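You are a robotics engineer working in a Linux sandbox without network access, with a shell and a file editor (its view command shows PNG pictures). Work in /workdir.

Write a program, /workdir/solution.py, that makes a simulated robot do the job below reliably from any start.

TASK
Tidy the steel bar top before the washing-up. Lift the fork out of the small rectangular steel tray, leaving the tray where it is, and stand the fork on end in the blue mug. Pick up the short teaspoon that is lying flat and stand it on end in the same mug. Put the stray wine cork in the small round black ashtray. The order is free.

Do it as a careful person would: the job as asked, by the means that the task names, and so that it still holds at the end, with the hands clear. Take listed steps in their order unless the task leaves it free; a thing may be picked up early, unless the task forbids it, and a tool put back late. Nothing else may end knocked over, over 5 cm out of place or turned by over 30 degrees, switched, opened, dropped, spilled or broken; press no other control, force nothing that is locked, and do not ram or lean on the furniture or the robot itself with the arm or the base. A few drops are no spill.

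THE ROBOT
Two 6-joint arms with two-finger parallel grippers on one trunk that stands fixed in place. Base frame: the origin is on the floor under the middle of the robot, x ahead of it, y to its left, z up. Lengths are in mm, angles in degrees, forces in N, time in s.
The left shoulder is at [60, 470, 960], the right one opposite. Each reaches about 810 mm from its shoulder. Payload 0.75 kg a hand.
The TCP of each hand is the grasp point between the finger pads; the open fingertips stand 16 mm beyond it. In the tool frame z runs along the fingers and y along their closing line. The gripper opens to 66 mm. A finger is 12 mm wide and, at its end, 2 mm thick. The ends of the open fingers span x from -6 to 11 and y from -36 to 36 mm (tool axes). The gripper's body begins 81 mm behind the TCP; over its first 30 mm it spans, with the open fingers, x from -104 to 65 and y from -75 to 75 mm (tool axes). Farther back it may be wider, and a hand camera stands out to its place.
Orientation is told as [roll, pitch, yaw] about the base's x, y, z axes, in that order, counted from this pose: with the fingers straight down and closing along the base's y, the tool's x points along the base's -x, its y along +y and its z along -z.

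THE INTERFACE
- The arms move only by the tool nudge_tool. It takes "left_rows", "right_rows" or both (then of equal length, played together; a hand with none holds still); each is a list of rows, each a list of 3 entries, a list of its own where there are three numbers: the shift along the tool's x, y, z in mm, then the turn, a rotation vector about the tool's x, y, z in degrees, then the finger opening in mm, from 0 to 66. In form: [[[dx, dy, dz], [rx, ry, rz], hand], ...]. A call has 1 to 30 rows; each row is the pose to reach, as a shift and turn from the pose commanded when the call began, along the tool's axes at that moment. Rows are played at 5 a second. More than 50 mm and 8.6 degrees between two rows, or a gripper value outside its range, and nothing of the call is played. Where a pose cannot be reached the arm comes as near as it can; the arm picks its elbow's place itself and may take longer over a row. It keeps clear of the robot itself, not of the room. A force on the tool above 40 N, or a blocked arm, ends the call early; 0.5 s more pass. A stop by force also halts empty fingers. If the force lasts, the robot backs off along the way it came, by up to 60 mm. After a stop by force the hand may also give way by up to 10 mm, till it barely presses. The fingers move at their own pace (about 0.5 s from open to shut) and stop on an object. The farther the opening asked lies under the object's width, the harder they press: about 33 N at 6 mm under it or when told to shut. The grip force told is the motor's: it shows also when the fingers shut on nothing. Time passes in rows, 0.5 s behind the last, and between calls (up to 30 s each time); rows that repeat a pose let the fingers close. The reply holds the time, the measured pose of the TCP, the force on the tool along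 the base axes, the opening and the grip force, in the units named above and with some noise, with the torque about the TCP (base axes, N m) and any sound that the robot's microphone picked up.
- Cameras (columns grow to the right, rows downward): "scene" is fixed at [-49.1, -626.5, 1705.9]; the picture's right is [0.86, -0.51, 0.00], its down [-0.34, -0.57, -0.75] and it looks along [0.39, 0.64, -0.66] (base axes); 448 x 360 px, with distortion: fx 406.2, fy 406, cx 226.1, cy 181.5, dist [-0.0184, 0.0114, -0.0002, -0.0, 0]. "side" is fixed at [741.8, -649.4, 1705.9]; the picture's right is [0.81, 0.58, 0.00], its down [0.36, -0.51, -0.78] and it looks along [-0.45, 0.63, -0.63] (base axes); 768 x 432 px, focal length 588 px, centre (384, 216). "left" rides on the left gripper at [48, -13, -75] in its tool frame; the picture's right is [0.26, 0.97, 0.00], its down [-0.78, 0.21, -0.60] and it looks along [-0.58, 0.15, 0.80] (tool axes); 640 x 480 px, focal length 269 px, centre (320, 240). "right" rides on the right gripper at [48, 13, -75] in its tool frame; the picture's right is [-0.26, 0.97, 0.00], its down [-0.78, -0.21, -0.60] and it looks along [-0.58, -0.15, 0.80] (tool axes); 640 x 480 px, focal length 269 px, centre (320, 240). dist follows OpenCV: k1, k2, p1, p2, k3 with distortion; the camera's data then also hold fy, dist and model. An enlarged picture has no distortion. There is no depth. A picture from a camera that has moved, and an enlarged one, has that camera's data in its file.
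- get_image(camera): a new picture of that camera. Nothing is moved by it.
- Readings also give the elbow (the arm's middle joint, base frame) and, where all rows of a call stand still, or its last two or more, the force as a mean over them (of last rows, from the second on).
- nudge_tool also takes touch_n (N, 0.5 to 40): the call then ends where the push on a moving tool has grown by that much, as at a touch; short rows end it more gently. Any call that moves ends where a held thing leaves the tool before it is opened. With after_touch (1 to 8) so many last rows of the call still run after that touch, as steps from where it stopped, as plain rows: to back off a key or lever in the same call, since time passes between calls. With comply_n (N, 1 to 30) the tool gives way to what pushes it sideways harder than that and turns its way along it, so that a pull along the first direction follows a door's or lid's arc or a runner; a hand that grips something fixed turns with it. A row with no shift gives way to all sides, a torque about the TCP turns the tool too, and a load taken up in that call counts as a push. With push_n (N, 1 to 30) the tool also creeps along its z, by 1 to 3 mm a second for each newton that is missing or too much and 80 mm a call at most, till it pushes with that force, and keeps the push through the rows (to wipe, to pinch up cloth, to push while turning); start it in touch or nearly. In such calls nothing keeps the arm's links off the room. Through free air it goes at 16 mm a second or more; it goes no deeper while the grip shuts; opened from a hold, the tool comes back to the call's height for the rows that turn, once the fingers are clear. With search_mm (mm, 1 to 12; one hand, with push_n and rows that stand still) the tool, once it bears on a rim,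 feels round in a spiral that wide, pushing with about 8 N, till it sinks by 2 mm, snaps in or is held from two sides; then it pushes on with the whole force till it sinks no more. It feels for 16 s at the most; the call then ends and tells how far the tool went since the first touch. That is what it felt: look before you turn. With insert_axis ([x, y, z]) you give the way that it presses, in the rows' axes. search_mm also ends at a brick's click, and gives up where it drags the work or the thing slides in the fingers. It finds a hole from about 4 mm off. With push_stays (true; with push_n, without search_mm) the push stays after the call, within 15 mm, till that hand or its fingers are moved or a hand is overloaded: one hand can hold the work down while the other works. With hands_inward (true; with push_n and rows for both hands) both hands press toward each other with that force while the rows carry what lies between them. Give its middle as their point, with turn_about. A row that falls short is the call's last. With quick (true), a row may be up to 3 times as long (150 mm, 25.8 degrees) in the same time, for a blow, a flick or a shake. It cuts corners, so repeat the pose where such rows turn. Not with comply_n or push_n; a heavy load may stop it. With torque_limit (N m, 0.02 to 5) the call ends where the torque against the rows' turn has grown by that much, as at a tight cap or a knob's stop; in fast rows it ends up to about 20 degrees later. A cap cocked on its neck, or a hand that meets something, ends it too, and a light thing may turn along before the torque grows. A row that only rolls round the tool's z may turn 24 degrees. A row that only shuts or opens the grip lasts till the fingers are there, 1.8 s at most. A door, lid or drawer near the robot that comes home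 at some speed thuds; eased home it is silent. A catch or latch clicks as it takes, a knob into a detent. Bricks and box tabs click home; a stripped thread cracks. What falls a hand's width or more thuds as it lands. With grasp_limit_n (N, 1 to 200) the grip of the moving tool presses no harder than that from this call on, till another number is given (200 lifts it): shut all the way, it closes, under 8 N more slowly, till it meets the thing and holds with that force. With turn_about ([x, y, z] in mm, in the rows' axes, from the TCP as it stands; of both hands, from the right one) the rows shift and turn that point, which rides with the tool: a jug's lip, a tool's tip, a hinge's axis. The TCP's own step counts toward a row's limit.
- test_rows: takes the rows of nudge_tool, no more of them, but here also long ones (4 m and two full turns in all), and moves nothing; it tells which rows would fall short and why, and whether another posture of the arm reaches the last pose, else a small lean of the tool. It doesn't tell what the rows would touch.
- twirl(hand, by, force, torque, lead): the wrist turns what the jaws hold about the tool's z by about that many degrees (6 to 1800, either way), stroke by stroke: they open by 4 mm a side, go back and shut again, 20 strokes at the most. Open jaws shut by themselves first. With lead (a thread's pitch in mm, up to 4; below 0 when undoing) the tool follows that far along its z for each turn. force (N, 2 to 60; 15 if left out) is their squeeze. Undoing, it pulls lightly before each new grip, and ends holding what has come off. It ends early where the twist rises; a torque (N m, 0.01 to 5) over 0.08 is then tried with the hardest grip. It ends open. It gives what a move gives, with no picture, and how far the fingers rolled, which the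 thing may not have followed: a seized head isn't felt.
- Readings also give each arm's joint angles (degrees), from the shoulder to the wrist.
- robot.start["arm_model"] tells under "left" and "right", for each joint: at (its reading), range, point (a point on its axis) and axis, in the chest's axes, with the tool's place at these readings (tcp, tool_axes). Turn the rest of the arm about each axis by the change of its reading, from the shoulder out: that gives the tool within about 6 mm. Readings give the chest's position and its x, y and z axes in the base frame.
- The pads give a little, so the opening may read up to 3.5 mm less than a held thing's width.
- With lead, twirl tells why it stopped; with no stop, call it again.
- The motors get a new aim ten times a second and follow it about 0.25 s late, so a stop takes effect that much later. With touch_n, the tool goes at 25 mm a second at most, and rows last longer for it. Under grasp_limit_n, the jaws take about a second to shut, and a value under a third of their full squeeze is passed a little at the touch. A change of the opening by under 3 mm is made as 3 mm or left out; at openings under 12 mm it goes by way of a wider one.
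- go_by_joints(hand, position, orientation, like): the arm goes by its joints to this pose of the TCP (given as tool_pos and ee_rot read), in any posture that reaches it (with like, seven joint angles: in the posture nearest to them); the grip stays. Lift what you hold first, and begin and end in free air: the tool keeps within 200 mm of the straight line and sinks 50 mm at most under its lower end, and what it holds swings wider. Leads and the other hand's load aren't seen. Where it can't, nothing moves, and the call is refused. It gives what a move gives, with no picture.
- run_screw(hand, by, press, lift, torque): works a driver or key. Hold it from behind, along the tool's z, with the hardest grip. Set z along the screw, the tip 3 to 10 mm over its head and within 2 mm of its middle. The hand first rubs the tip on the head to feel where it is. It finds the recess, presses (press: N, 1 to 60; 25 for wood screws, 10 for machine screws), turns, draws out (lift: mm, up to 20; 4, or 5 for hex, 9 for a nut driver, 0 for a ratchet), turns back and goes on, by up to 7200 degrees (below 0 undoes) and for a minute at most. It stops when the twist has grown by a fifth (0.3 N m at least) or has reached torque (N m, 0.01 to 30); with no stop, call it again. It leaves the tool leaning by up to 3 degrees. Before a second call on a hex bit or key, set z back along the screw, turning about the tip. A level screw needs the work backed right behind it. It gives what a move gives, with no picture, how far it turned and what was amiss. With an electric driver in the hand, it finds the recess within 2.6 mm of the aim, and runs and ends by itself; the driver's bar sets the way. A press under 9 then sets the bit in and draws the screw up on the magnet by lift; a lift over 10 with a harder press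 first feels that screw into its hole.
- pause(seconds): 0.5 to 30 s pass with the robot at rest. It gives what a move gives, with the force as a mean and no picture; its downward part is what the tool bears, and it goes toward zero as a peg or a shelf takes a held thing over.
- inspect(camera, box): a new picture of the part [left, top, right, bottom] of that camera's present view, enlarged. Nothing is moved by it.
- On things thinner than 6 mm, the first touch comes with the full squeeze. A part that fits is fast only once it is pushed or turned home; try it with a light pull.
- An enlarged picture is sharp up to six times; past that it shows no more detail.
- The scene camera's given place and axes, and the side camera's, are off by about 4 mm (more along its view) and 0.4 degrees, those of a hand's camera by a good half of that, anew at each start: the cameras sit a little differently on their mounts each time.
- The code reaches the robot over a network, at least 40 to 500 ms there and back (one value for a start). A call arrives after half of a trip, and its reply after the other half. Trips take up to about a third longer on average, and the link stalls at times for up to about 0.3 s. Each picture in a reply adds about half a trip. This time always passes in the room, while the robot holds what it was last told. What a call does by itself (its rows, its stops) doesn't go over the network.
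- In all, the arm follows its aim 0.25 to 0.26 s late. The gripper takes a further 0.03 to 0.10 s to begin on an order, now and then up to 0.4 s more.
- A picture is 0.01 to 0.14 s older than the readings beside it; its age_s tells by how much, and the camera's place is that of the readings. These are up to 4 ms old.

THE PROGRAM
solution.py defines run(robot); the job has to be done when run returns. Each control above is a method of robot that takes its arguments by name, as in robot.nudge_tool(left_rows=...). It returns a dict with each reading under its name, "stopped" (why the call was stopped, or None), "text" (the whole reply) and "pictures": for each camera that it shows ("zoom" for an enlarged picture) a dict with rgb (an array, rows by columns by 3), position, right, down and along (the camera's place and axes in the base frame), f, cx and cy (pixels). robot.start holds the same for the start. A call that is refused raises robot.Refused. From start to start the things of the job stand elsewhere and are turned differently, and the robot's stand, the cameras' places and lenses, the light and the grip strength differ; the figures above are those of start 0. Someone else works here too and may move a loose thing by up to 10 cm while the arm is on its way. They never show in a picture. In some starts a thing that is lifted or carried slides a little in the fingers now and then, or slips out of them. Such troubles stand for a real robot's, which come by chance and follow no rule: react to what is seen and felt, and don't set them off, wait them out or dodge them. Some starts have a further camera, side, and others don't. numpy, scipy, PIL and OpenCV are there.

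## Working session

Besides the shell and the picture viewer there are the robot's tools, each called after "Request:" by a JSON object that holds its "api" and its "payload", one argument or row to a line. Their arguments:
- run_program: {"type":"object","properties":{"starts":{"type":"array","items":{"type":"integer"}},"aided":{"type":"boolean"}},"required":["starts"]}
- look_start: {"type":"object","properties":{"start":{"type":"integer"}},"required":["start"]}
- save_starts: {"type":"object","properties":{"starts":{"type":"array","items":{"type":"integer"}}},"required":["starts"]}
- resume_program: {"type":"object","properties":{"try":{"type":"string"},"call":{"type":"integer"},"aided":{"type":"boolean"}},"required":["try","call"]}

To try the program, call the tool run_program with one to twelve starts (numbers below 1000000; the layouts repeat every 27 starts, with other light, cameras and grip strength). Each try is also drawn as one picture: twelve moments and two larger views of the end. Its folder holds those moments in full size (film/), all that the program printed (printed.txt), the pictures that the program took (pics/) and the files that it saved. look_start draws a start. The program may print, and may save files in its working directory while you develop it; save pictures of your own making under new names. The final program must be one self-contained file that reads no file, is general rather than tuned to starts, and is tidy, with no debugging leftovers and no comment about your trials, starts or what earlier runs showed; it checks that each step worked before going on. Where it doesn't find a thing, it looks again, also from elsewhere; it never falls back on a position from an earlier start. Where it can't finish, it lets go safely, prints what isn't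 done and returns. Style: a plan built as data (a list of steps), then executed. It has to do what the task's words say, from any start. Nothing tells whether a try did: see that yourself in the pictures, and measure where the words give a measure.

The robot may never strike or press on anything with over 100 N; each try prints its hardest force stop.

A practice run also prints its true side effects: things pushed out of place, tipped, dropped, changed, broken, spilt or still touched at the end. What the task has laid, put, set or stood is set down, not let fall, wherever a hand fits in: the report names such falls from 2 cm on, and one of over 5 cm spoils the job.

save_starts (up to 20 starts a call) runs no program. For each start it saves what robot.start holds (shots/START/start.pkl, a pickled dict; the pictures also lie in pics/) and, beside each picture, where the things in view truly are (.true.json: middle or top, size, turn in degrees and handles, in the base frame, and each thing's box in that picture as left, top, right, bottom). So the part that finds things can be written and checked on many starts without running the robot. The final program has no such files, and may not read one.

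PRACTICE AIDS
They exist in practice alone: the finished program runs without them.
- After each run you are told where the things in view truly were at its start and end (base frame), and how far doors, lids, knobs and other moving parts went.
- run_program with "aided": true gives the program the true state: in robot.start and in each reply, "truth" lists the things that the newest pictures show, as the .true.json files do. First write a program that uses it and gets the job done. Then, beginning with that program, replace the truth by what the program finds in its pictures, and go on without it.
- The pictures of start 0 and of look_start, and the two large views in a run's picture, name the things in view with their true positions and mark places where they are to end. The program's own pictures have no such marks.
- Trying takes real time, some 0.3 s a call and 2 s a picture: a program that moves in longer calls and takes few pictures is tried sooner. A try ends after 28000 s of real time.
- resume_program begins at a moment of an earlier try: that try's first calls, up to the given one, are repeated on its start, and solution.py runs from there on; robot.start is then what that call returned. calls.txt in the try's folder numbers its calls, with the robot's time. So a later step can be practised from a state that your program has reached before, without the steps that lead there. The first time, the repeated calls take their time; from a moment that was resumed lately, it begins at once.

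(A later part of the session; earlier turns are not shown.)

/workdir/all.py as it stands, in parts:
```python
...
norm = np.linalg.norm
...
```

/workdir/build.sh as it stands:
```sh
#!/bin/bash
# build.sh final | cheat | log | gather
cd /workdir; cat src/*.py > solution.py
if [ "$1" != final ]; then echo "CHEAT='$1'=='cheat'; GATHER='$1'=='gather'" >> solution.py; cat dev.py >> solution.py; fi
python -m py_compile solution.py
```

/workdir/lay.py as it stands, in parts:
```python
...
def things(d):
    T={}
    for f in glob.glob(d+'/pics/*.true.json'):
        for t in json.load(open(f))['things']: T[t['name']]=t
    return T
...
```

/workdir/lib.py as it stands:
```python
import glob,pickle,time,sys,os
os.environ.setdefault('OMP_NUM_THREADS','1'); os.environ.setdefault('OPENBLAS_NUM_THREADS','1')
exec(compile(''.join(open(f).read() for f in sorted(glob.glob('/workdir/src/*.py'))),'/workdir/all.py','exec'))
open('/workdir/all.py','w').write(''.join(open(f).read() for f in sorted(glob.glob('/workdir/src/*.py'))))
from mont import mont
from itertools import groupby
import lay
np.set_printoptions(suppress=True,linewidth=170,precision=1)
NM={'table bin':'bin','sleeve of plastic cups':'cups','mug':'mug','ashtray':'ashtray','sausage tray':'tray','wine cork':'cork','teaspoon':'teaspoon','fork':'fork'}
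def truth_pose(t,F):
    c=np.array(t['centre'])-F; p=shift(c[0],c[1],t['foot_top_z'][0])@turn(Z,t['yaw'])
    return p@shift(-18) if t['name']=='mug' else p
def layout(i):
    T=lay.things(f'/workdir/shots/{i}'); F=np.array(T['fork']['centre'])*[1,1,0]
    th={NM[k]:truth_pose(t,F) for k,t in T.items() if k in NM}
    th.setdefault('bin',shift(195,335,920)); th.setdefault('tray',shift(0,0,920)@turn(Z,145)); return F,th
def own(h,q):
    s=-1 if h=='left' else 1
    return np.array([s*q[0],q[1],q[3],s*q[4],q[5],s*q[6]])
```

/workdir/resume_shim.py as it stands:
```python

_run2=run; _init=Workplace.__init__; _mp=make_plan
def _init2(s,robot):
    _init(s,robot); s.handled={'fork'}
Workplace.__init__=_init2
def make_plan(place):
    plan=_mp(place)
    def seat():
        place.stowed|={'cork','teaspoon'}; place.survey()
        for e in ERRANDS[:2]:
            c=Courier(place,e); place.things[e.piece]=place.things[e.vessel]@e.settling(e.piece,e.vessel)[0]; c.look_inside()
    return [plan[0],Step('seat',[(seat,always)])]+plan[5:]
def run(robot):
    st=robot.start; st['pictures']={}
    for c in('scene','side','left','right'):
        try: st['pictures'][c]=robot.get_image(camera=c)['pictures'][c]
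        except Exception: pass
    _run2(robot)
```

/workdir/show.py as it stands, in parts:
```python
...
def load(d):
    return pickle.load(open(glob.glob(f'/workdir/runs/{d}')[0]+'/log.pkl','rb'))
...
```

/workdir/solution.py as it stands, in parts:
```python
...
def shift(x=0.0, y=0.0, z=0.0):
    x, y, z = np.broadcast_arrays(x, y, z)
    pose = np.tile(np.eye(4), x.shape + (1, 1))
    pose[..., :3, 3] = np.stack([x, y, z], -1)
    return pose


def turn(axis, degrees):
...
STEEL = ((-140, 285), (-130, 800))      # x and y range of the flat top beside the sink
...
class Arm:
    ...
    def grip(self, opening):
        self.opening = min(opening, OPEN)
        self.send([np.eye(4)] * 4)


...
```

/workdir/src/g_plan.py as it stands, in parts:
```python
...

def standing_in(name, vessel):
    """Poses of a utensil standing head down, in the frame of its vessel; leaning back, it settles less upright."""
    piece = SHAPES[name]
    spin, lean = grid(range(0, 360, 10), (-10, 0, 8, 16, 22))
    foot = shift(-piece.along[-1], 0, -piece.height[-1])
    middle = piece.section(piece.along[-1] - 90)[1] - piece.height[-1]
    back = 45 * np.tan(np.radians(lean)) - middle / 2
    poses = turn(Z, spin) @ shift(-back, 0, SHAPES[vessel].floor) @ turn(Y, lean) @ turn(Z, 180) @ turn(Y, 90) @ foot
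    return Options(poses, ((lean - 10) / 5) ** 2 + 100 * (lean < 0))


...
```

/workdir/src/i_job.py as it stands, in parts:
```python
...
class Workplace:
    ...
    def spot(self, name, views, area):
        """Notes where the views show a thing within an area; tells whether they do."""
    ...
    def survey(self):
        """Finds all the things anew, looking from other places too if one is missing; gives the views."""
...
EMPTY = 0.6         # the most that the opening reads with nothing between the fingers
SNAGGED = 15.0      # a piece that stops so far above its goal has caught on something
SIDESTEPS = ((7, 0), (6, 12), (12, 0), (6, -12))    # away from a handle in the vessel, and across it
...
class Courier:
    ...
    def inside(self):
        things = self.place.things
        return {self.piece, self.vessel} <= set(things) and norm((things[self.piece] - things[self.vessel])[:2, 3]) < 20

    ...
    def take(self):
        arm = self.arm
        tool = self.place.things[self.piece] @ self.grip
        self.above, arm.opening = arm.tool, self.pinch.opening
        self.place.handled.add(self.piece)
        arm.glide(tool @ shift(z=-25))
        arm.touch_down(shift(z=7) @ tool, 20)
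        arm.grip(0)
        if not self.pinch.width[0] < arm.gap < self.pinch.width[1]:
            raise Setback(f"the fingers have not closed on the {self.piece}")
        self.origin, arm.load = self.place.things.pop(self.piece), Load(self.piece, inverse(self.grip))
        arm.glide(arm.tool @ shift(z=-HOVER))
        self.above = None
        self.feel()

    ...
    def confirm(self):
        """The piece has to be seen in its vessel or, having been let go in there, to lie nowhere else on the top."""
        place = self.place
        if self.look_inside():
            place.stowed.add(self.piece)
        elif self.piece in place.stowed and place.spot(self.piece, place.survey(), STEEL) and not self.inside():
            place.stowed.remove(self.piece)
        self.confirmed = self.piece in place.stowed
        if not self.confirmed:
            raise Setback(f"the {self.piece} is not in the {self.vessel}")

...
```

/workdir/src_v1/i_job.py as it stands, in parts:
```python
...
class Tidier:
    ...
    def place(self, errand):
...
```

```bash
cd /workdir; python show.py 036_start5 'take fork' 'bring fork' 'lower fork' 'release fork' 'recover fork' | grep -v "inspect\|get_image" | cut -c1-190; python - <<'E'
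from show import *
L=load('036_start5'); print(L.get('F'), L['calls'][-1]['state'][:2])
for i,c in enumerate(L['calls']):
    if 50<i<80 and 'mug' in c['truth']: print(i+1,c['truth']['mug']['centre'],c['truth']['mug']['yaw'],c['truth'].get('teaspoon',{}).get('centre'))
E
```

```text
43 take fork r 6 tcp [-90.1 152.2 963.3] err [0.  1.1 2.3] F [2. 2. 6.] gap 24.5  (array([  0.,   0., 929.]), 54.0, 99)
44 take fork r 6 tcp [-88.7 149.7 942.7] err [ 1.4 -1.4 -0.3] F [-0.  2.  5.] gap 24.5  (array([  0.,   0., 929.]), 54.0, 99)
45 take fork r 1 tcp [-88.4 150.2 939.5] err [ 0.4  0.5 -3.2] F [2. 3. 5.] gap 24.5  (array([  0.,   0., 929.]), 54.0, 99)
46 take fork r 1 tcp [-88.5 150.  935.8] err [-0.1 -0.2 -3.7] F [0. 2. 8.] gap 24.5  (array([  0.,   0., 929.]), 54.0, 99)
47 take fork r 1 tcp [-88.3 150.3 935.8] err [ 0.2  0.3 -0. ] F [ 4.  4. 13.] gap 24.5  (array([  0.,   0., 929.]), 54.0, 99)
48 take fork r 1 tcp [-88.4 150.2 935.6] err [-0.1 -0.2 -0.2] F [ 4.  6. 18.] gap 24.5  (array([  0.,   0., 929.]), 54.0, 99)
49 take fork r 1 tcp [-88.4 150.2 935.6] err [0. 0. 0.] F [-5. -7.  1.] gap 24.5  (array([  0.,   0., 929.]), 54.0, 99)
50 take fork r 1 tcp [-88.7 149.7 935.8] err [-0.3 -0.4  0.2] F [-5. -8.  3.] gap 2.0  (array([  4.,  -3., 930.]), 50.0, 90)
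51 take fork r 8 tcp [-88.5 149.9 991. ] err [ 0.2 -0.3  0.2] F [-0. -1. -8.] gap 2.0  (array([  4.,  -2., 978.]), 50.0, 90)
53 bring fork r 18 tcp [   9.8  196.2 1011.9] err [-1.3  1.2 -1.9] F [ 7. 15.  0.] gap 1.7  (array([ 75.,  42., 980.]), 102.0, 128)
54 bring fork r 18 tcp [ 223.   147.5 1205.6] err [-1.1 -1.   0.1] F [-17. -13.  -4.] gap 2.0  (array([ 317.,  -37., 1162.]), 34.0, 96)
58 lower fork r 13 tcp [ 223.7  147.8 1127. ] err [ 0.2 -0.6  1.5] F [2. 2. 5.] gap 2.0  (array([ 323.,  -35., 1087.]), 30.0, 97)
59 lower fork r 8 tcp [ 220.   147.6 1108.3] err [-3.6 -0.8 30.8] F [ 6.  4. 16.] gap 2.0  (array([ 320.,  -34., 1070.]), 30.0, 98)
60 lower fork r 1 tcp [ 221.3  150.2 1108.5] err [1.3 2.6 0.1] F [-13. -10.   4.] gap 2.0  (array([ 321.,  -32., 1070.]), 30.0, 97)
61 recover fo r 13 tcp [ 226.4  147.1 1202.5] err [ 3.3 -0.4 -3. ] F [ -9. -10.  -5.] gap 2.0  (array([ 326.,  -37., 1162.]), 27.0, 96)
62 bring fork r 15 tcp [ 236.9  144.5 1198.9] err [ 1.8  0.4 -6.6] F [-19.  -7.  -4.] gap 2.0  (array([ 324.,  -24., 1158.]), 69.0, 96)
66 bring fork r 5 tcp [ 235.5  142.4 1203.5] err [ 1.6 -0.6 -2. ] F [27. 12.  4.] gap 2.0  (array([ 323.,  -26., 1163.]), 69.0, 96)
67 lower fork r 12 tcp [ 232.2  142.  1134.6] err [-1.7 -0.9  9.1] F [3. 1. 5.] gap 2.0  (array([ 320.,  -27., 1095.]), 67.0, 95)
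68 lower fork r 8 tcp [ 234.1  144.5 1070.8] err [ 0.1  1.6 -6.7] F [2. 1. 5.] gap 2.0  (array([ 324.,  -21., 1033.]), 67.0, 96)
69 lower fork r 1 tcp [ 234.5  144.6 1067.2] err [ 0.4  0.1 -3.6] F [4. 1. 5.] gap 2.0  (array([ 324.,  -21., 1030.]), 67.0, 96)
70 lower fork r 1 tcp [ 233.9  144.6 1066.5] err [-0.6 -0.1 -0.7] F [3. 2. 5.] gap 2.0  (array([ 324.,  -21., 1029.]), 66.0, 96)
71 lower fork r 1 tcp [ 234.3  144.6 1062.2] err [ 0.4 -0.  -4.2] F [-0.  0.  5.] gap 2.0  (array([ 325.,  -19., 1026.]), 66.0, 96)
75 release fo r 1 tcp [ 234.   144.8 1062.2] err [-0.3  0.2  0. ] F [ 1.  2. -1.] gap 22.1  (array([369.,  -1., 933.]), 71.0, 2)
76 release fo r 6 tcp [ 229.6  140.1 1080.7] err [-1.   0.3 -1.5] F [18. 10. -4.] gap 22.1  (array([369.,  -1., 933.]), 71.0, 2)
77 release fo r 7 tcp [ 209.9  111.2 1095. ] err [-0.3  1.   0.6] F [19.  9. -2.] gap 22.1  (array([369.,  -1., 933.]), 71.0, 2)
[349. -44.   0.] [ 417.8 -230.1]
52 [650.0, -60.0, 968.0] 79.0 [662.0, -59.0, 991.0]
53 [650.0, -60.0, 968.0] 79.0 [662.0, -59.0, 991.0]
54 [650.0, -60.0, 968.0] 79.0 [662.0, -59.0, 991.0]
55 [650.0, -60.0, 968.0] 79.0 [662.0, -59.0, 991.0]
56 [650.0, -60.0, 968.0] 79.0 [662.0, -59.0, 991.0]
57 [650.0, -60.0, 968.0] 79.0 [662.0, -59.0, 991.0]
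58 [675.0, -52.0, 976.0] 81.0 [695.0, -48.0, 991.0]
59 [680.0, -49.0, 975.0] 83.0 [708.0, -44.0, 986.0]
60 [680.0, -49.0, 975.0] 83.0 [708.0, -43.0, 986.0]
61 [644.0, -63.0, 968.0] 80.0 [626.0, -82.0, 987.0]
62 [644.0, -63.0, 968.0] 80.0 [626.0, -82.0, 987.0]
63 [644.0, -63.0, 968.0] 80.0 [626.0, -82.0, 987.0]
64 [644.0, -63.0, 968.0] 80.0 [626.0, -82.0, 987.0]
65 [644.0, -63.0, 968.0] 80.0 [626.0, -82.0, 987.0]
66 [644.0, -63.0, 968.0] 80.0 [626.0, -82.0, 987.0]
67 [644.0, -63.0, 968.0] 80.0 [626.0, -82.0, 987.0]
68 [644.0, -63.0, 968.0] 80.0 [626.0, -82.0, 987.0]
69 [644.0, -63.0, 968.0] 80.0 [626.0, -82.0, 987.0]
70 [644.0, -63.0, 968.0] 80.0 [626.0, -82.0, 987.0]
71 [644.0, -63.0, 968.0] 80.0 [626.0, -82.0, 987.0]
72 [644.0, -63.0, 968.0] 80.0 [626.0, -82.0, 987.0]
73 [644.0, -63.0, 968.0] 80.0 [626.0, -82.0, 987.0]
74 [644.0, -63.0, 968.0] 80.0 [626.0, -82.0, 987.0]
75 [644.0, -63.0, 968.0] 80.0 [626.0, -82.0, 987.0]
76 [644.0, -63.0, 968.0] 80.0 [626.0, -82.0, 987.0]
77 [644.0, -63.0, 968.0] 80.0 [626.0, -82.0, 987.0]
78 [644.0, -63.0, 968.0] 80.0 [626.0, -82.0, 987.0]
79 [644.0, -63.0, 968.0] 80.0 [626.0, -82.0, 987.0]
80 [644.0, -63.0, 968.0] 80.0 [626.0, -82.0, 987.0]
```

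View /workdir/runs/036_start5/film.png

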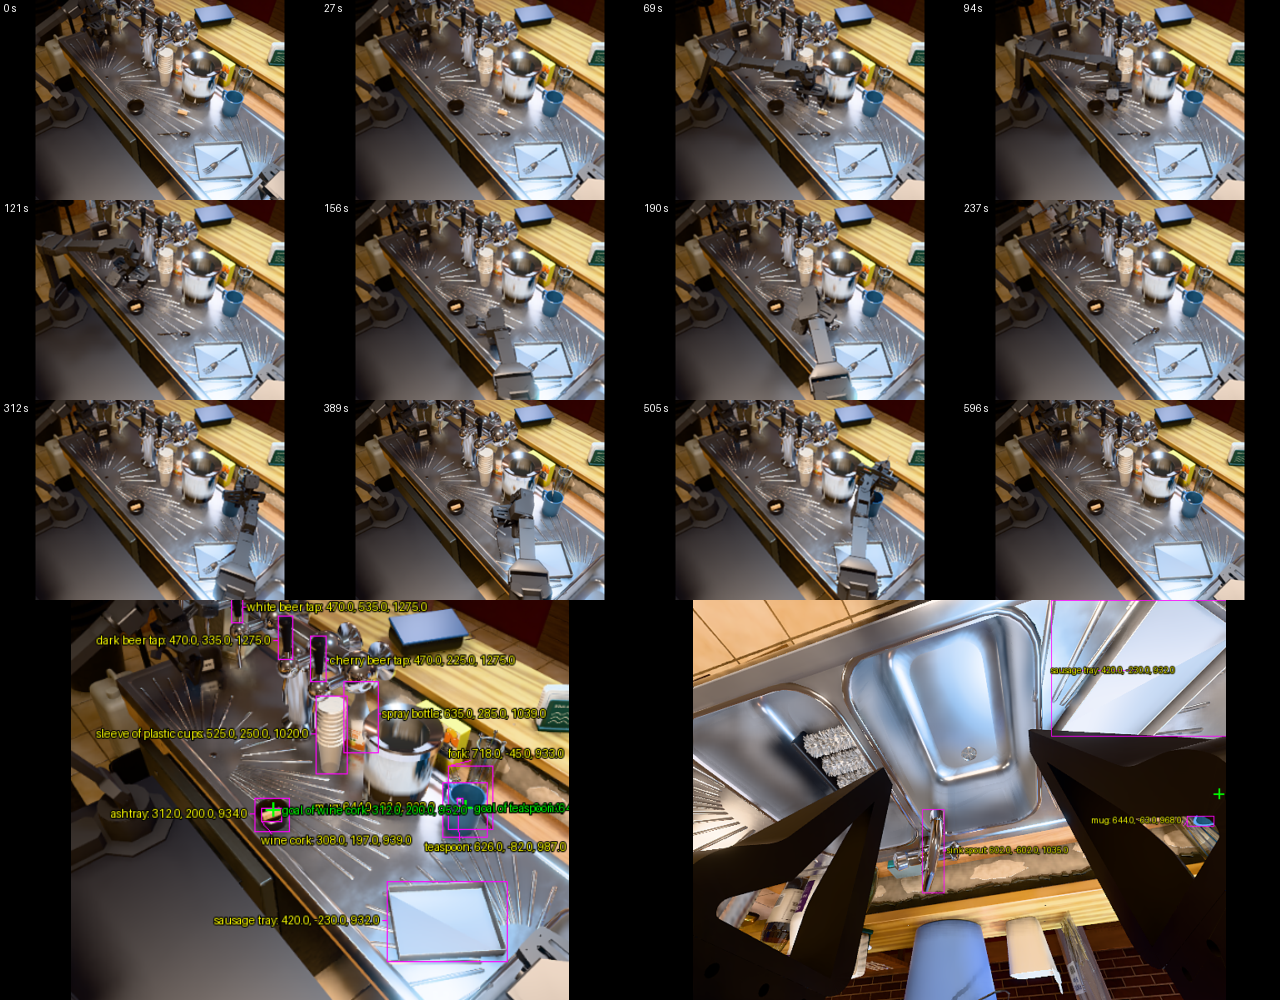

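```bash
cd /workdir; cat > t70.py <<'E'
from show import *
from collections import defaultdict
G=defaultdict(list)
for f in sorted(glob.glob('runs/*/log.pkl')):
    run=f.split('/')[1]
    try: L=load(run)
    except Exception: continue
    if not isinstance(L,dict): continue
    for i,c in enumerate(L['calls']):
        ph=c['phase'] or ''
        if ph.startswith('take') and c['name']=='nudge_tool':
            (k,rows),=[(k,v) for k,v in c['args'].items() if k.endswith('rows')]
            if len(rows)==4 and rows[0][2]==0 and norm(rows[-1][0])<1e-6:
                g=c['reply'][k[:-5]+'_finger_gap']; n=ph.split()[1]; G[n].append(g)
                if n!='cork' and .6<g<4.5:
                    ts=[(d['phase'].split()[0],d['truth'][n]['tilt']) for d in L['calls'][i:i+14] if n in d['truth']]
                    print(run,i+1,n,g,ts[:2])
for n,g in G.items(): print(n,len(g),np.sort(g))
E
python t70.py; python show.py 037_start12 'take fork' 'bring fork' 'lower fork' 'release fork' | grep -v "inspect\|get_image" | cut -c1-190 | tail -18
```

```text
034_start12 118 teaspoon 1.6 [('take', 62), ('take', 62)]
034_start2 118 teaspoon 1.6 [('take', 62), ('take', 62)]
034_start2 195 fork 2.0 [('take', 59), ('take', 60)]
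034_start5 331 fork 1.7 [('take', 99), ('take', 101)]
035_start12 99 teaspoon 1.6 [('take', 76), ('take', 76)]
035_start22 84 teaspoon 4.2 [('take', 7), ('take', 9)]
035_start5 88 teaspoon 4.4 [('take', 6), ('take', 6)]
036_start5 50 fork 2.0 [('take', 90), ('take', 90)]
037_start12 73 fork 1.9 [('take', 90), ('take', 90)]
cork 70 [18.4 19.6 19.7 20.  20.  20.1 20.1 20.1 20.1 20.1 20.2 20.2 20.2 20.2 20.2 20.2 20.2 20.2 20.2 20.2 20.3 20.3 20.4 20.4 20.4 20.4 20.4 20.4 20.4 20.4 20.4 20.4 20.4
 20.4 20.4 20.4 20.4 20.4 20.5 20.5 20.5 20.5 20.5 20.5 20.5 20.5 20.5 20.5 20.5 20.5 20.5 20.5 20.5 20.5 20.5 20.5 20.5 20.5 20.5 20.6 20.6 20.6 20.7 20.7 20.7 20.7
 20.7 20.8 43.8 43.9]
teaspoon 116 [0.  0.  0.  0.  0.  0.  0.  0.  0.  0.  0.  0.  0.  0.  0.  0.  0.  1.6 1.6 1.6 4.2 4.4 5.2 5.7 5.8 6.5 6.5 6.5 6.6 6.6 6.6 6.7 6.7 6.8 6.8 6.8 6.8 6.8 6.8 6.8 6.8 6.8
 6.8 6.8 6.8 6.8 6.9 6.9 6.9 6.9 6.9 6.9 6.9 6.9 7.  7.  7.  7.  7.  7.  7.  7.  7.  7.  7.  7.  7.1 7.1 7.1 7.1 7.1 7.2 7.2 7.2 7.2 7.2 7.2 7.3 7.3 7.3 7.3 7.3 7.3 7.3
 7.3 7.4 7.4 7.4 7.4 7.4 7.4 7.4 7.5 7.5 7.5 7.5 7.5 7.6 7.6 7.6 7.7 7.7 7.8 7.9 7.9 7.9 7.9 7.9 8.  8.  8.1 8.1 8.1 8.1 8.2 8.3]
fork 82 [0.  0.  0.  0.  0.  1.7 1.9 2.  2.  5.  5.1 5.1 6.5 6.5 6.6 6.6 6.8 7.8 7.8 7.8 7.9 8.  8.  8.1 8.1 8.1 8.1 8.2 8.2 8.4 8.5 8.5 8.6 8.6 8.6 8.7 8.7 8.7 8.7 8.8 8.8 8.8
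 8.8 8.8 8.8 8.8 8.9 8.9 8.9 8.9 8.9 8.9 8.9 9.  9.  9.  9.  9.  9.  9.  9.  9.  9.  9.  9.  9.  9.  9.  9.  9.  9.  9.  9.  9.  9.1 9.2 9.2 9.5 9.6 9.7 9.9 9.9]
69 take fork r 1 tcp [-56.5 169.  937.2] err [-0.  -0.  -4.7] F [3. 4. 6.] gap 23.5  (array([  0.,   0., 933.]), 23.0, 63)
70 take fork r 1 tcp [-56.7 169.4 936.1] err [-0.2  0.4 -1. ] F [1. 3. 7.] gap 23.5  (array([  0.,   0., 933.]), 23.0, 63)
71 take fork r 1 tcp [-55.8 169.  935.1] err [ 0.8 -0.4 -1. ] F [10. 13. 17.] gap 23.8  (array([  0.,   0., 933.]), 23.0, 63)
72 take fork r 1 tcp [-55.8 169.  935.1] err [0. 0. 0.] F [-7. -9. -0.] gap 23.5  (array([  0.,   0., 933.]), 23.0, 63)
73 take fork r 1 tcp [-56.8 167.7 935.6] err [-1.  -1.3  0.5] F [-13. -15.   1.] gap 1.9  (array([ -1.,   1., 931.]), 24.0, 90)
74 take fork r 8 tcp [-57.4 168.1 988.6] err [-0.8  0.3 -2. ] F [-1. -0. -9.] gap 1.9  (array([ -1.,   1., 985.]), 24.0, 90)
76 bring fork r 21 tcp [ -5.2 229.8 983.4] err [-0.1 -1.3  0.5] F [-6. -9. -2.] gap 1.9  (array([  0.,  76., 976.]), 115.0, 116)
77 bring fork r 21 tcp [ 204.   117.8 1206.4] err [ 0.9 -3.1  2.9] F [11. 11.  1.] gap 1.9  (array([ 227.,  -72., 1166.]), 162.0, 96)
81 lower fork r 14 tcp [ 194.5  120.2 1123.3] err [-3.   1.  -0.3] F [-1. -3.  2.] gap 1.9  (array([ 217.,  -71., 1084.]), 166.0, 96)
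82 lower fork r 9 tcp [ 193.6  117.7 1072.7] err [-0.6 -0.6 -2.9] F [-2. -2.  3.] gap 1.9  (array([ 216.,  -73., 1034.]), 167.0, 96)
83 lower fork r 1 tcp [ 193.5  117.1 1069.9] err [-0.2 -0.6 -2.7] F [2. 2. 5.] gap 1.9  (array([ 216.,  -74., 1031.]), 167.0, 96)
84 lower fork r 1 tcp [ 193.7  117.6 1068.1] err [ 0.2  0.5 -1.8] F [2. 2. 6.] gap 1.9  (array([ 216.,  -73., 1030.]), 167.0, 96)
85 lower fork r 1 tcp [ 193.5  117.8 1066.6] err [-0.1  0.2 -1.6] F [1. 2. 6.] gap 1.9  (array([ 216.,  -73., 1028.]), 167.0, 96)
86 lower fork r 1 tcp [ 193.5  117.8 1065.4] err [-0.   0.1 -1.2] F [2. 1. 7.] gap 1.9  (array([ 216.,  -73., 1027.]), 167.0, 96)
87 lower fork r 1 tcp [ 193.6  118.  1063. ] err [ 0.1  0.1 -2.4] F [2. 2. 7.] gap 1.9  (array([ 215.,  -73., 1025.]), 168.0, 96)
91 release fo r 1 tcp [ 193.7  117.2 1062.4] err [ 0.2 -0.8 -0.6] F [-2. -1.  0.] gap 21.9  (array([ 221.,  -65., 1023.]), -174.0, 92)
92 release fo r 6 tcp [ 188.2  116.7 1076.8] err [ 0.1  1.3 -6.5] F [ 9.  7. -7.] gap 21.9  (array([ 229.,  -53., 1010.]), -152.0, 64)
93 release fo r 7 tcp [ 153.3  105.5 1100.4] err [-0.7  0.4 -0.1] F [16. 11. -3.] gap 21.9  (array([ 229.,  -53., 1010.]), -152.0, 64)
```

```bash
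cd /workdir; python - <<'E'
p='src/i_job.py'; s=open(p).read()
s=s.replace('''SNAGGED = 15.0 ''','''FACEWISE = 3.0      # and with a handle that is held by its faces, where it is apt to swivel
SNAGGED = 15.0 ''')
s=s.replace('''        self.origin, arm.load = self.place.things.pop''','''        if arm.gap < FACEWISE:
            self.grip, self.detour = toppling(self.grip), True
        self.origin, arm.load = self.place.things.pop''')
open(p,'w').write(s)
p='src/g_plan.py'; s=open(p).read()
s=s.replace('''def standing_in(''','''def toppling(grip):
    """The grip, leaning so far that a piece which is on its side in the fingers falls flat when laid down."""
    lean = np.degrees(np.arctan2(grip[1, 2], -grip[2, 2]))
    return shift(z=12) @ turn(X, np.copysign(50, lean) - lean) @ grip


def standing_in(''')
open(p,'w').write(s)
E
./build.sh log && cat resume_shim.py >> solution.py; python -m py_compile solution.py
```

```text
(no output)
```

Request:
{"api": "resume_program", "payload": {
  "try": "035_start5",
  "call": 218,
  "aided": true
}}

```text
start 5: the program ran to its end; ended at 595 s after 108 calls; force stops 0; side effects: none; picture: runs/038_start5/film.png
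truly, at the start (base frame, mm): fork middle [420.0, -230.0, 935.0], turned 178.0 degrees; mug middle [650.0, -60.0, 968.0], turned 79.0 degrees; teaspoon middle [355.0, -19.0, 927.0], turned -41.0 degrees; wine cork middle [462.0, 45.0, 931.0], turned 122.0 degrees; ashtray middle [312.0, 200.0, 934.0], turned -120.0 degrees; white beer tap middle [470.0, 535.0, 1275.0], turned to -0.0 degrees (shut 0.0, open 50.0); dark beer tap middle [470.0, 335.0, 1275.0], turned to 0.0 degrees (shut 0.0, open 50.0); cherry beer tap middle [470.0, 225.0, 1275.0], turned to -0.0 degrees (shut 0.0, open 50.0); sleeve of plastic cups middle [525.0, 250.0, 1020.0], turned 0.0 degrees; sink spout middle [602.0, -602.0, 1035.0], turned to -26.0 degrees (shut -42.0, open 42.0); sausage tray middle [420.0, -230.0, 932.0], turned 145.0 degrees; spray bottle trigger middle [625.0, 313.0, 1113.0], turned to -0.0 degrees (shut 0.0, open 20.0); spray bottle middle [635.0, 285.0, 1039.0], turned -70.0 degrees; hot tap middle [679.0, -581.0, 967.0], turned to 0.0 degrees (shut 0.0, open 180.0)
truly, at the end (base frame, mm): fork middle [667.0, -61.0, 1008.0], turned -137.0 degrees; mug middle [650.0, -60.0, 968.0], turned 79.0 degrees; teaspoon middle [663.0, -56.0, 992.0], turned -126.0 degrees; wine cork middle [308.0, 197.0, 939.0], turned -13.0 degrees; ashtray middle [312.0, 200.0, 934.0], turned -119.0 degrees; white beer tap middle [470.0, 535.0, 1275.0], turned to -0.0 degrees (shut 0.0, open 50.0); dark beer tap middle [470.0, 335.0, 1275.0], turned to 0.0 degrees (shut 0.0, open 50.0); cherry beer tap middle [470.0, 225.0, 1275.0], turned to -0.0 degrees (shut 0.0, open 50.0); sleeve of plastic cups middle [525.0, 250.0, 1020.0], turned 0.0 degrees; sink spout middle [602.0, -602.0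, 1035.0], turned to -26.0 degrees (shut -42.0, open 42.0); sausage tray middle [420.0, -230.0, 932.0], turned 145.0 degrees; spray bottle trigger middle [625.0, 313.0, 1113.0], turned to -0.0 degrees (shut 0.0, open 20.0); spray bottle middle [635.0, 285.0, 1039.0], turned -70.0 degrees
truly, parts that move: white beer tap turns from 0 (shut) to 50 (open) degrees: -0 at the start, -0 to -0 on the way, -0 at the end; dark beer tap turns from 0 (shut) to 50 (open) degrees: 0 at the start, 0 to 0 on the way, 0 at the end; cherry beer tap turns from 0 (shut) to 50 (open) degrees: -0 at the start, -0 to -0 on the way, -0 at the end; sink spout turns from -42 (shut) to 42 (open) degrees: -26 at the start, -26 to -26 on the way, -26 at the end; spray bottle trigger turns from 0 (shut) to 20 (open) degrees: -0 at the start, -0 to -0 on the way, -0 at the end; hot tap turns from 0 (shut) to 180 (open) degrees: 0 at the start, 0 to 0 on the way, 0 at the end; amber beer tap turns from 0 (shut) to 50 (open) degrees: 0 at the start, 0 to 0 on the way, 0 at the end
cork inside 0.25
teaspoon inside 0.23
fork inside 0.21
cpu 52 calls 104
```

Request:
{"api": "resume_program", "payload": {
  "try": "034_start12",
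  "call": 215,
  "aided": true
}}

```text
start 12: the program ran to its end; ended at 652 s after 152 calls; force stops 0; side effects: none; picture: runs/039_start12/film.png
truly, at the start (base frame, mm): fork middle [420.0, -230.0, 935.0], turned 178.0 degrees; mug middle [610.0, -134.0, 968.0], turned -84.0 degrees; teaspoon middle [390.0, -25.0, 927.0], turned -163.0 degrees; wine cork middle [330.0, 75.0, 931.0], turned 83.0 degrees; ashtray middle [417.0, 235.0, 934.0], turned 73.0 degrees; dark beer tap middle [470.0, 335.0, 1275.0], turned to 0.0 degrees (shut 0.0, open 50.0); cherry beer tap middle [470.0, 225.0, 1275.0], turned to -0.0 degrees (shut 0.0, open 50.0); sleeve of plastic cups middle [525.0, 250.0, 1020.0], turned 0.0 degrees; sink spout middle [602.0, -602.0, 1035.0], turned to -26.0 degrees (shut -42.0, open 42.0); sausage tray middle [420.0, -230.0, 932.0], turned 145.0 degrees; spray bottle middle [635.0, 285.0, 1039.0], turned -70.0 degrees; hot tap middle [679.0, -581.0, 967.0], turned to 0.0 degrees (shut 0.0, open 180.0)
truly, at the end (base frame, mm): fork middle [631.0, -106.0, 1007.0], turned -159.0 degrees; mug middle [610.0, -134.0, 968.0], turned -84.0 degrees; teaspoon middle [633.0, -111.0, 993.0], turned -175.0 degrees; wine cork middle [415.0, 233.0, 939.0], turned 27.0 degrees; ashtray middle [416.0, 235.0, 934.0], turned 73.0 degrees; dark beer tap middle [470.0, 335.0, 1275.0], turned to 0.0 degrees (shut 0.0, open 50.0); cherry beer tap middle [470.0, 225.0, 1275.0], turned to -0.0 degrees (shut 0.0, open 50.0); sleeve of plastic cups middle [525.0, 250.0, 1020.0], turned 0.0 degrees; sink spout middle [602.0, -602.0, 1035.0], turned to -26.0 degrees (shut -42.0, open 42.0); sausage tray middle [420.0, -230.0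, 932.0], turned 145.0 degrees; spray bottle middle [635.0, 285.0, 1039.0], turned -70.0 degrees
truly, parts that move: dark beer tap turns from 0 (shut) to 50 (open) degrees: 0 at the start, 0 to 0 on the way, 0 at the end; cherry beer tap turns from 0 (shut) to 50 (open) degrees: -0 at the start, -0 to -0 on the way, -0 at the end; sink spout turns from -42 (shut) to 42 (open) degrees: -26 at the start, -26 to -26 on the way, -26 at the end; hot tap turns from 0 (shut) to 180 (open) degrees: 0 at the start, 0 to 0 on the way, 0 at the end; white beer tap turns from 0 (shut) to 50 (open) degrees: -0 at the start, -0 to -0 on the way, -0 at the end; spray bottle trigger turns from 0 (shut) to 20 (open) degrees: -0 at the start, -0 to -0 on the way, -0 at the end
cork inside 0.27
teaspoon inside 0.2
Setback: [52 approach fork] the fork is not where it was
Setback: [75 approach fork] the fork is not seen under the hand
fork inside 0.23
cpu 82 calls 148
```

```bash
cd /workdir; for r in 038_start5 039_start12; do python show.py $r 'take fork' 'bring fork' 'lower fork' 'release fork' | grep -v "inspect\|get_image" | cut -c1-190 | awk 'NR>6' | sed 's/err \[[^]]*\]//' | awk '{k=$2 $3 $(NF)} k!=p{print} {p=k}'; echo; done
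```

```text
49 take fork r 1 tcp [-88.6 150.5 936.4]  F [-1. -4.  6.] gap 24.5  (array([  0.,   0., 929.]), 54.0, 99)
50 take fork r 1 tcp [-89.5 151.1 936.4]  F [-0. -1.  6.] gap 2.0  (array([  3.,  -2., 930.]), 50.0, 90)
51 take fork r 8 tcp [-88.8 150.8 991.4]  F [ 2.  1. -8.] gap 2.0  (array([  3.,  -2., 978.]), 50.0, 91)
53 bring fork r 14 tcp [-81.2 187.9 986.8]  F [-18. -14.  -4.] gap 2.0  (array([-10.,  45., 971.]), 76.0, 43)
54 lower fork r 6 tcp [-80.3 187.8 966.5]  F [3. 3. 5.] gap 2.0  (array([ -6.,  45., 953.]), 72.0, 42)
55 lower fork r 5 tcp [-80.  188.2 955. ]  F [4. 4. 6.] gap 2.0  (array([ -1.,  44., 947.]), 65.0, 41)
56 lower fork r 1 tcp [-79.7 188.3 951.9]  F [3. 2. 6.] gap 2.0  (array([  2.,  44., 945.]), 62.0, 40)
60 lower fork r 1 tcp [-79.9 187.9 938.8]  F [4. 3. 5.] gap 2.0  (array([  9.,  39., 938.]), 52.0, 39)
61 release fo r 1 tcp [-80.5 188.3 939.7]  F [-1. -0.  2.] gap 21.4  (array([ 13.,  35., 931.]), 47.0, 0)
72 take fork r 6 tcp [-88.2 193.6 961. ]  F [-1. -1.  4.] gap 24.5  (array([ 12.,  36., 931.]), 46.0, 0)
82 bring fork r 22 tcp [  -1.1  186.8 1010.4]  F [10. 12.  1.] gap 8.8  (array([ 98., -31., 993.]), -47.0, 24)
83 bring fork r 21 tcp [ 224.5  147.8 1205.6]  F [-18.  -9.  -3.] gap 8.8  (array([ 301.,  -34., 1161.]), 57.0, 95)
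87 lower fork r 13 tcp [ 224.2  147.1 1128.3]  F [1. 2. 4.] gap 8.8  (array([ 300.,  -34., 1083.]), 49.0, 95)
92 lower fork r 1 tcp [ 224.9  147.  1068.9]  F [-8. -5. -1.] gap 8.8  (array([ 298.,  -35., 1024.]), 72.0, 92)
96 release fo r 1 tcp [ 225.   147.1 1069.8]  F [ 2.  0. -1.] gap 21.8  (array([ 318.,  -17., 1008.]), -137.0, 61)

91 take fork r 1 tcp [-55.  168.5 935.6]  F [ 8. 11. 20.] gap 23.8  (array([  0.,   0., 933.]), 23.0, 63)
93 take fork r 1 tcp [-54.9 167.5 935.6]  F [-2. -4.  6.] gap 1.9  (array([  1.,   0., 932.]), 23.0, 90)
96 bring fork r 15 tcp [-51.1 248.6 988.1]  F [-12. -10.  -0.] gap 1.9  (array([  3.,  84., 987.]), 24.0, 41)
97 lower fork r 6 tcp [-49.7 248.  967.9]  F [2. 3. 5.] gap 1.9  (array([  4.,  84., 967.]), 24.0, 40)
104 release fo r 1 tcp [-50.8 249.5 939.3]  F [ 1. -1.  6.] gap 21.9  (array([  4.,  81., 931.]), 20.0, 0)
115 take fork r 6 tcp [-68.1 253.7 957.5]  F [ -8. -17.  -3.] gap 24.0  (array([  4.,  82., 931.]), 18.0, 0)
125 take fork r 8 tcp [-76.6 252.5 983.7]  F [  0.  -0. -10.] gap 8.9  (array([-14.,  77., 977.]), 17.0, 1)
127 bring fork r 21 tcp [  44.4  204.  1012.8]  F [13. 19. -0.] gap 8.9  (array([ 64.,  54., 994.]), 100.0, 43)
128 bring fork r 20 tcp [ 179.3  111.6 1205.6]  F [ 3.  3. -5.] gap 8.9  (array([ 208.,  -74., 1163.]), 115.0, 90)
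132 lower fork r 11 tcp [ 180.9  109.9 1136. ]  F [-4. -3.  1.] gap 8.9  (array([ 209.,  -74., 1093.]), 98.0, 90)
134 lower fork r 1 tcp [ 179.8  114.4 1075.1]  F [1. 1. 6.] gap 8.9  (array([ 208.,  -71., 1033.]), 126.0, 89)
140 release fo r 1 tcp [ 179.9  114.3 1066.6]  F [ 0. -1. -2.] gap 21.9  (array([ 233.,  -63., 1007.]), -159.0, 61)
```

```bash
cd /workdir; cat > flip_shim.py <<'E'

_top=toppling; _flipped=[]
def toppling(grip):
    if _flipped: return _top(grip)
    _flipped.append(1); lean=np.degrees(np.arctan2(grip[1,2],-grip[2,2]))
    return shift(z=12)@turn(X,-np.copysign(50,lean)-lean)@grip
E
./build.sh log && cat resume_shim.py flip_shim.py >> solution.py; python -m py_compile solution.py
```

```text
(no output)
```

Request:
{"api": "resume_program", "payload": {
  "try": "034_start12",
  "call": 215,
  "aided": true
}}

```text
start 12: the program ran to its end; ended at 606 s after 134 calls; force stops 0; side effects: none; picture: runs/040_start12/film.png
truly, at the start (base frame, mm): fork middle [420.0, -230.0, 935.0], turned 178.0 degrees; mug middle [610.0, -134.0, 968.0], turned -84.0 degrees; teaspoon middle [390.0, -25.0, 927.0], turned -163.0 degrees; wine cork middle [330.0, 75.0, 931.0], turned 83.0 degrees; ashtray middle [417.0, 235.0, 934.0], turned 73.0 degrees; dark beer tap middle [470.0, 335.0, 1275.0], turned to 0.0 degrees (shut 0.0, open 50.0); cherry beer tap middle [470.0, 225.0, 1275.0], turned to -0.0 degrees (shut 0.0, open 50.0); sleeve of plastic cups middle [525.0, 250.0, 1020.0], turned 0.0 degrees; sink spout middle [602.0, -602.0, 1035.0], turned to -26.0 degrees (shut -42.0, open 42.0); sausage tray middle [420.0, -230.0, 932.0], turned 145.0 degrees; spray bottle middle [635.0, 285.0, 1039.0], turned -70.0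 degrees; hot tap middle [679.0, -581.0, 967.0], turned to 0.0 degrees (shut 0.0, open 180.0)
truly, at the end (base frame, mm): fork middle [627.0, -96.0, 1006.0], turned -136.0 degrees; mug middle [610.0, -134.0, 968.0], turned -84.0 degrees; teaspoon middle [630.0, -109.0, 991.0], turned -173.0 degrees; wine cork middle [415.0, 233.0, 939.0], turned 27.0 degrees; ashtray middle [416.0, 235.0, 934.0], turned 73.0 degrees; dark beer tap middle [470.0, 335.0, 1275.0], turned to 0.0 degrees (shut 0.0, open 50.0); cherry beer tap middle [470.0, 225.0, 1275.0], turned to -0.0 degrees (shut 0.0, open 50.0); sleeve of plastic cups middle [525.0, 250.0, 1020.0], turned 0.0 degrees; sink spout middle [602.0, -602.0, 1035.0], turned to -26.0 degrees (shut -42.0, open 42.0); sausage tray middle [420.0, -230.0, 932.0], turned 145.0 degrees; spray bottle middle [635.0, 285.0, 1039.0], turned -70.0 degrees
truly, parts that move: dark beer tap turns from 0 (shut) to 50 (open) degrees: 0 at the start, 0 to 0 on the way, 0 at the end; cherry beer tap turns from 0 (shut) to 50 (open) degrees: -0 at the start, -0 to -0 on the way, -0 at the end; sink spout turns from -42 (shut) to 42 (open) degrees: -26 at the start, -26 to -26 on the way, -26 at the end; hot tap turns from 0 (shut) to 180 (open) degrees: 0 at the start, 0 to 0 on the way, 0 at the end; white beer tap turns from 0 (shut) to 50 (open) degrees: -0 at the start, -0 to -0 on the way, -0 at the end; spray bottle trigger turns from 0 (shut) to 20 (open) degrees: -0 at the start, -0 to -0 on the way, -0 at the end
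cork inside 0.27
teaspoon inside 0.21
Setback: [57 approach fork] the fork is not seen under the hand
fork inside 0.23
cpu 67 calls 130
```

```bash
cd /workdir; for r in 040_start12; do python show.py $r 'take fork' 'bring fork' 'lower fork' 'release fork' | grep -v "inspect\|get_image" | cut -c1-190 | awk 'NR>6' | sed 's/err \[[^]]*\]//' | awk '{k=$2 $3 $(NF)} k!=p{print} {p=k}' | head -50; echo; done
```

```text
73 take fork r 1 tcp [-55.6 168.1 935.5]  F [3. 5. 8.] gap 23.5  (array([  0.,   0., 933.]), 23.0, 63)
74 take fork r 1 tcp [-56.2 167.3 935.5]  F [ 6.  8. 10.] gap 1.9  (array([  0.,  -1., 932.]), 23.0, 92)
75 take fork r 8 tcp [-55.7 168.  991.8]  F [-4. -3. -9.] gap 1.9  (array([  1.,   0., 988.]), 23.0, 91)
77 bring fork r 15 tcp [-102.6  150.4  986.3]  F [1. 3. 4.] gap 1.9  (array([-57.,  -6., 984.]), 58.0, 139)
78 lower fork r 6 tcp [-102.2  149.4  964. ]  F [1. 2. 6.] gap 1.9  (array([-56.,  -7., 962.]), 58.0, 140)
85 release fo r 1 tcp [-102.   148.4  939.7]  F [1. 1. 0.] gap 21.9  (array([-53.,  -9., 922.]), 66.0, 175)
96 take fork r 6 tcp [-90.6 141.8 961.7]  F [3. 3. 7.] gap 24.0  (array([-53.,  -9., 922.]), 66.0, 175)
107 bring fork r 19 tcp [ 70.9 206.3 997.8]  F [-11. -14.  -2.] gap 8.9  (array([ 78.,  56., 978.]), 129.0, 136)
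108 bring fork r 18 tcp [ 207.8  117.7 1196.9]  F [ 3.  4. -5.] gap 8.9  (array([ 237.,  -70., 1152.]), -161.0, 104)
112 lower fork r 14 tcp [ 195.9  116.7 1128.3]  F [11.  7.  0.] gap 8.9  (array([ 226.,  -70., 1083.]), -161.0, 103)
122 release fo r 1 tcp [ 194.2  116.5 1074.3]  F [ 0. -0.  3.] gap 21.9  (array([ 229.,  -53., 1006.]), -136.0, 132)
```

```bash
cd /workdir; python - <<'E'
p='src/i_job.py'; s=open(p).read()
old=s[s.index("        elif self.piece in place.stowed and place.spot("):s.index("        self.confirmed = self.piece in place.stowed")]
new='''        elif self.piece in place.stowed:
            if place.spot(self.piece, place.survey(), STEEL) and not self.inside():
                place.stowed.remove(self.piece)
            else:
                print(f"The {self.piece}, let go in the {self.vessel}, is not clearly seen there, nor anywhere else")
'''
s=s.replace(old,new); open(p,'w').write(s)
E
./build.sh final; awk 'length>120' solution.py; python -m pyflakes solution.py 2>&1 | head; wc -l solution.py; cat dry.py | head -40; (time python fuzz.py 0 30) 2>&1 | cut -c1-420
```

```text
python3.13: No module named pyflakes
1649 solution.py
"""kinematic dry run: dry.py FROM TO  (seed>=27 jitters the layout)"""
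from show import *
from multiprocessing import Pool
import io,contextlib,lib
cv2.setNumThreads(1); G=lib.__dict__
def one(seed):
    rng=np.random.default_rng(seed); i=seed%27; F,th=layout(i); F=F-[2,1.3,0]
    class R: pass
    R.start=pickle.load(open(f'shots/{i}/start.pkl','rb')); T={}
    th['mug']=shift(2,1.3)@th['mug']
    for k in SHAPES:
        p=np.r_[th[k][:2,3],heading(th[k])]+(rng.normal(size=3)*[2,2,1.5] if seed>=27 else 0); T[k]=resting_poses(k,p[None],T)[0]
    if seed>=54:
        k=['cork','teaspoon','teaspoon'][rng.integers(3)]
        for _ in range(200):
            a=rng.uniform(0,6.3); p=shift(*rng.uniform(50,100)*np.r_[np.cos(a),np.sin(a)])@T[k]; b=carry(p,SHAPES[k].balls())
            if (room_distance(b[:,:3],{n:q for n,q in T.items() if n!=k})-b[:,3]).min()>15 and (b[:,:2]>np.min(STEEL,1)+10).all(): T[k]=p; break
    st=dict(rows=0,minc=99,routes=0,ev=[]); off=rng.normal(size=2)*3*(seed>=27)
    def find_bar(s): s.calibration.state[:2]=F[:2]+off; s.calibration.fits['bar']=3; s.things['mug']=T['mug']; st['W']=s
    def play(s,steps): s.readings=np.array(steps[-1]); st['rows']+=len(steps); s.gap=s.gap if s.load else s.opening
    def grip(s,o): s.opening=o; s.gap=o or (20 if s.tool[2,3]>0 and st['piece']=='cork' else 7)
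    def touch(s,t,d): s.glide(t); s.glide(shift(z=-7 if not s.load else -12)@s.tool)
    def snap(s,arm): s.calibration.fits[arm.hand]+=1; return s.view(arm.hand,s.whole[arm.hand]).__class__(None,None,arm.tool@hand_camera(arm.hand),None,None)
    def spot(s,name,views,area): s.things[name]=T[name]; return True
    def inside(name,views,ves,poses,things):
        g=st['goal']; P=ves@poses
        if name=='cork': return g,True
        return P[(norm(P[:,:3,0]-(g[:3,0]*[3,3,1]+rng.normal(size=3)*.1),axis=1)).argmin()],True
    Workplace.find_bar=find_bar; Arm.play=play; Arm.grip=grip; Arm.touch_down=touch; Workplace.snap=snap; Workplace.overview=lambda s:[]; Workplace.glance=lambda s,a,n:[s.snap(a)]; Workplace.spot=spot
    G['detect_again']=lambda n,v,p,t:p; G['detect_inside']=inside
    if not hasattr(Courier,'_t'): Courier._t,Courier._r,Space._route=Courier.take,Courier.release,Space.route
    def take(s): st['piece']=s.errand.piece; st['ev'].append(s.errand.piece[0]+s.arm.hand[0]+'*'*s.detour); s._t()
    def release(s): st['ev'].append('' if s.errand.piece=='cork' else '%d'%(90-np.degrees(np.arccos(s.goal[2,2])))); st['goal']=s.goal; T[s.errand.piece]=s.goal; s._r()
    def route(s,a,b):
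        j=s._route(a,b); c=s.clearance(j); st['routes']+=1; st['minc']=min(st['minc'],c.min()); st['flips']=st.get('flips',0)+(np.diff(np.sign(j[:,4]))!=0).sum()
        if s.load is not None: st['hi']=max(st.get('hi',0),transform(links(s.arm.shoulder,j)[1],s.load[:,:3])[...,2].mean(1).max()-TOP)
        return j
    Courier.take=take; Courier.release=release; Space.route=route
    out=io.StringIO(); t0=time.time()
    with contextlib.redirect_stdout(out): run(R)
0 ok 2 setbacks 44s
1 ok 6 setbacks 25s
2 ok 3 setbacks 19s
3 ok 8 setbacks 38s
4 ok 9 setbacks 52s
5 ok 1 setbacks 17s
6 ok 5 setbacks 24s
7 ok 10 setbacks 22s
8 ok 3 setbacks 28s
9 ok 3 setbacks 16s
10 ok 5 setbacks 42s
11 ok 4 setbacks 32s
12 ok 1 setbacks 26s
13 ok 4 setbacks 32s
14 ok 10 setbacks 38s
15 ok 6 setbacks 25s
16 ok 4 setbacks 26s
17 ok 2 setbacks 24s
18 ok 3 setbacks 17s
19 ok 3 setbacks 16s
20 ok 9 setbacks 34s
21 ok 7 setbacks 28s
22 ok 1 setbacks 16s
23 ok 3 setbacks 25s
24 ok 7 setbacks 54s
25 ok 6 setbacks 22s
26 ok 1 setbacks 35s
27 ok 4 setbacks 41s
28 ok 10 setbacks 29s
29 ok 1 setbacks 25s

real	7m24.832s
user	14m10.325s
sys	0m8.095s
```

```bash
cd /workdir; ./build.sh final; cp solution.py final_v7.py; rm -rf src_v8; cp -r src src_v8; grep -n "pickle\|open(\|truth\|_L\b" solution.py
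```

```text
(no output)
```

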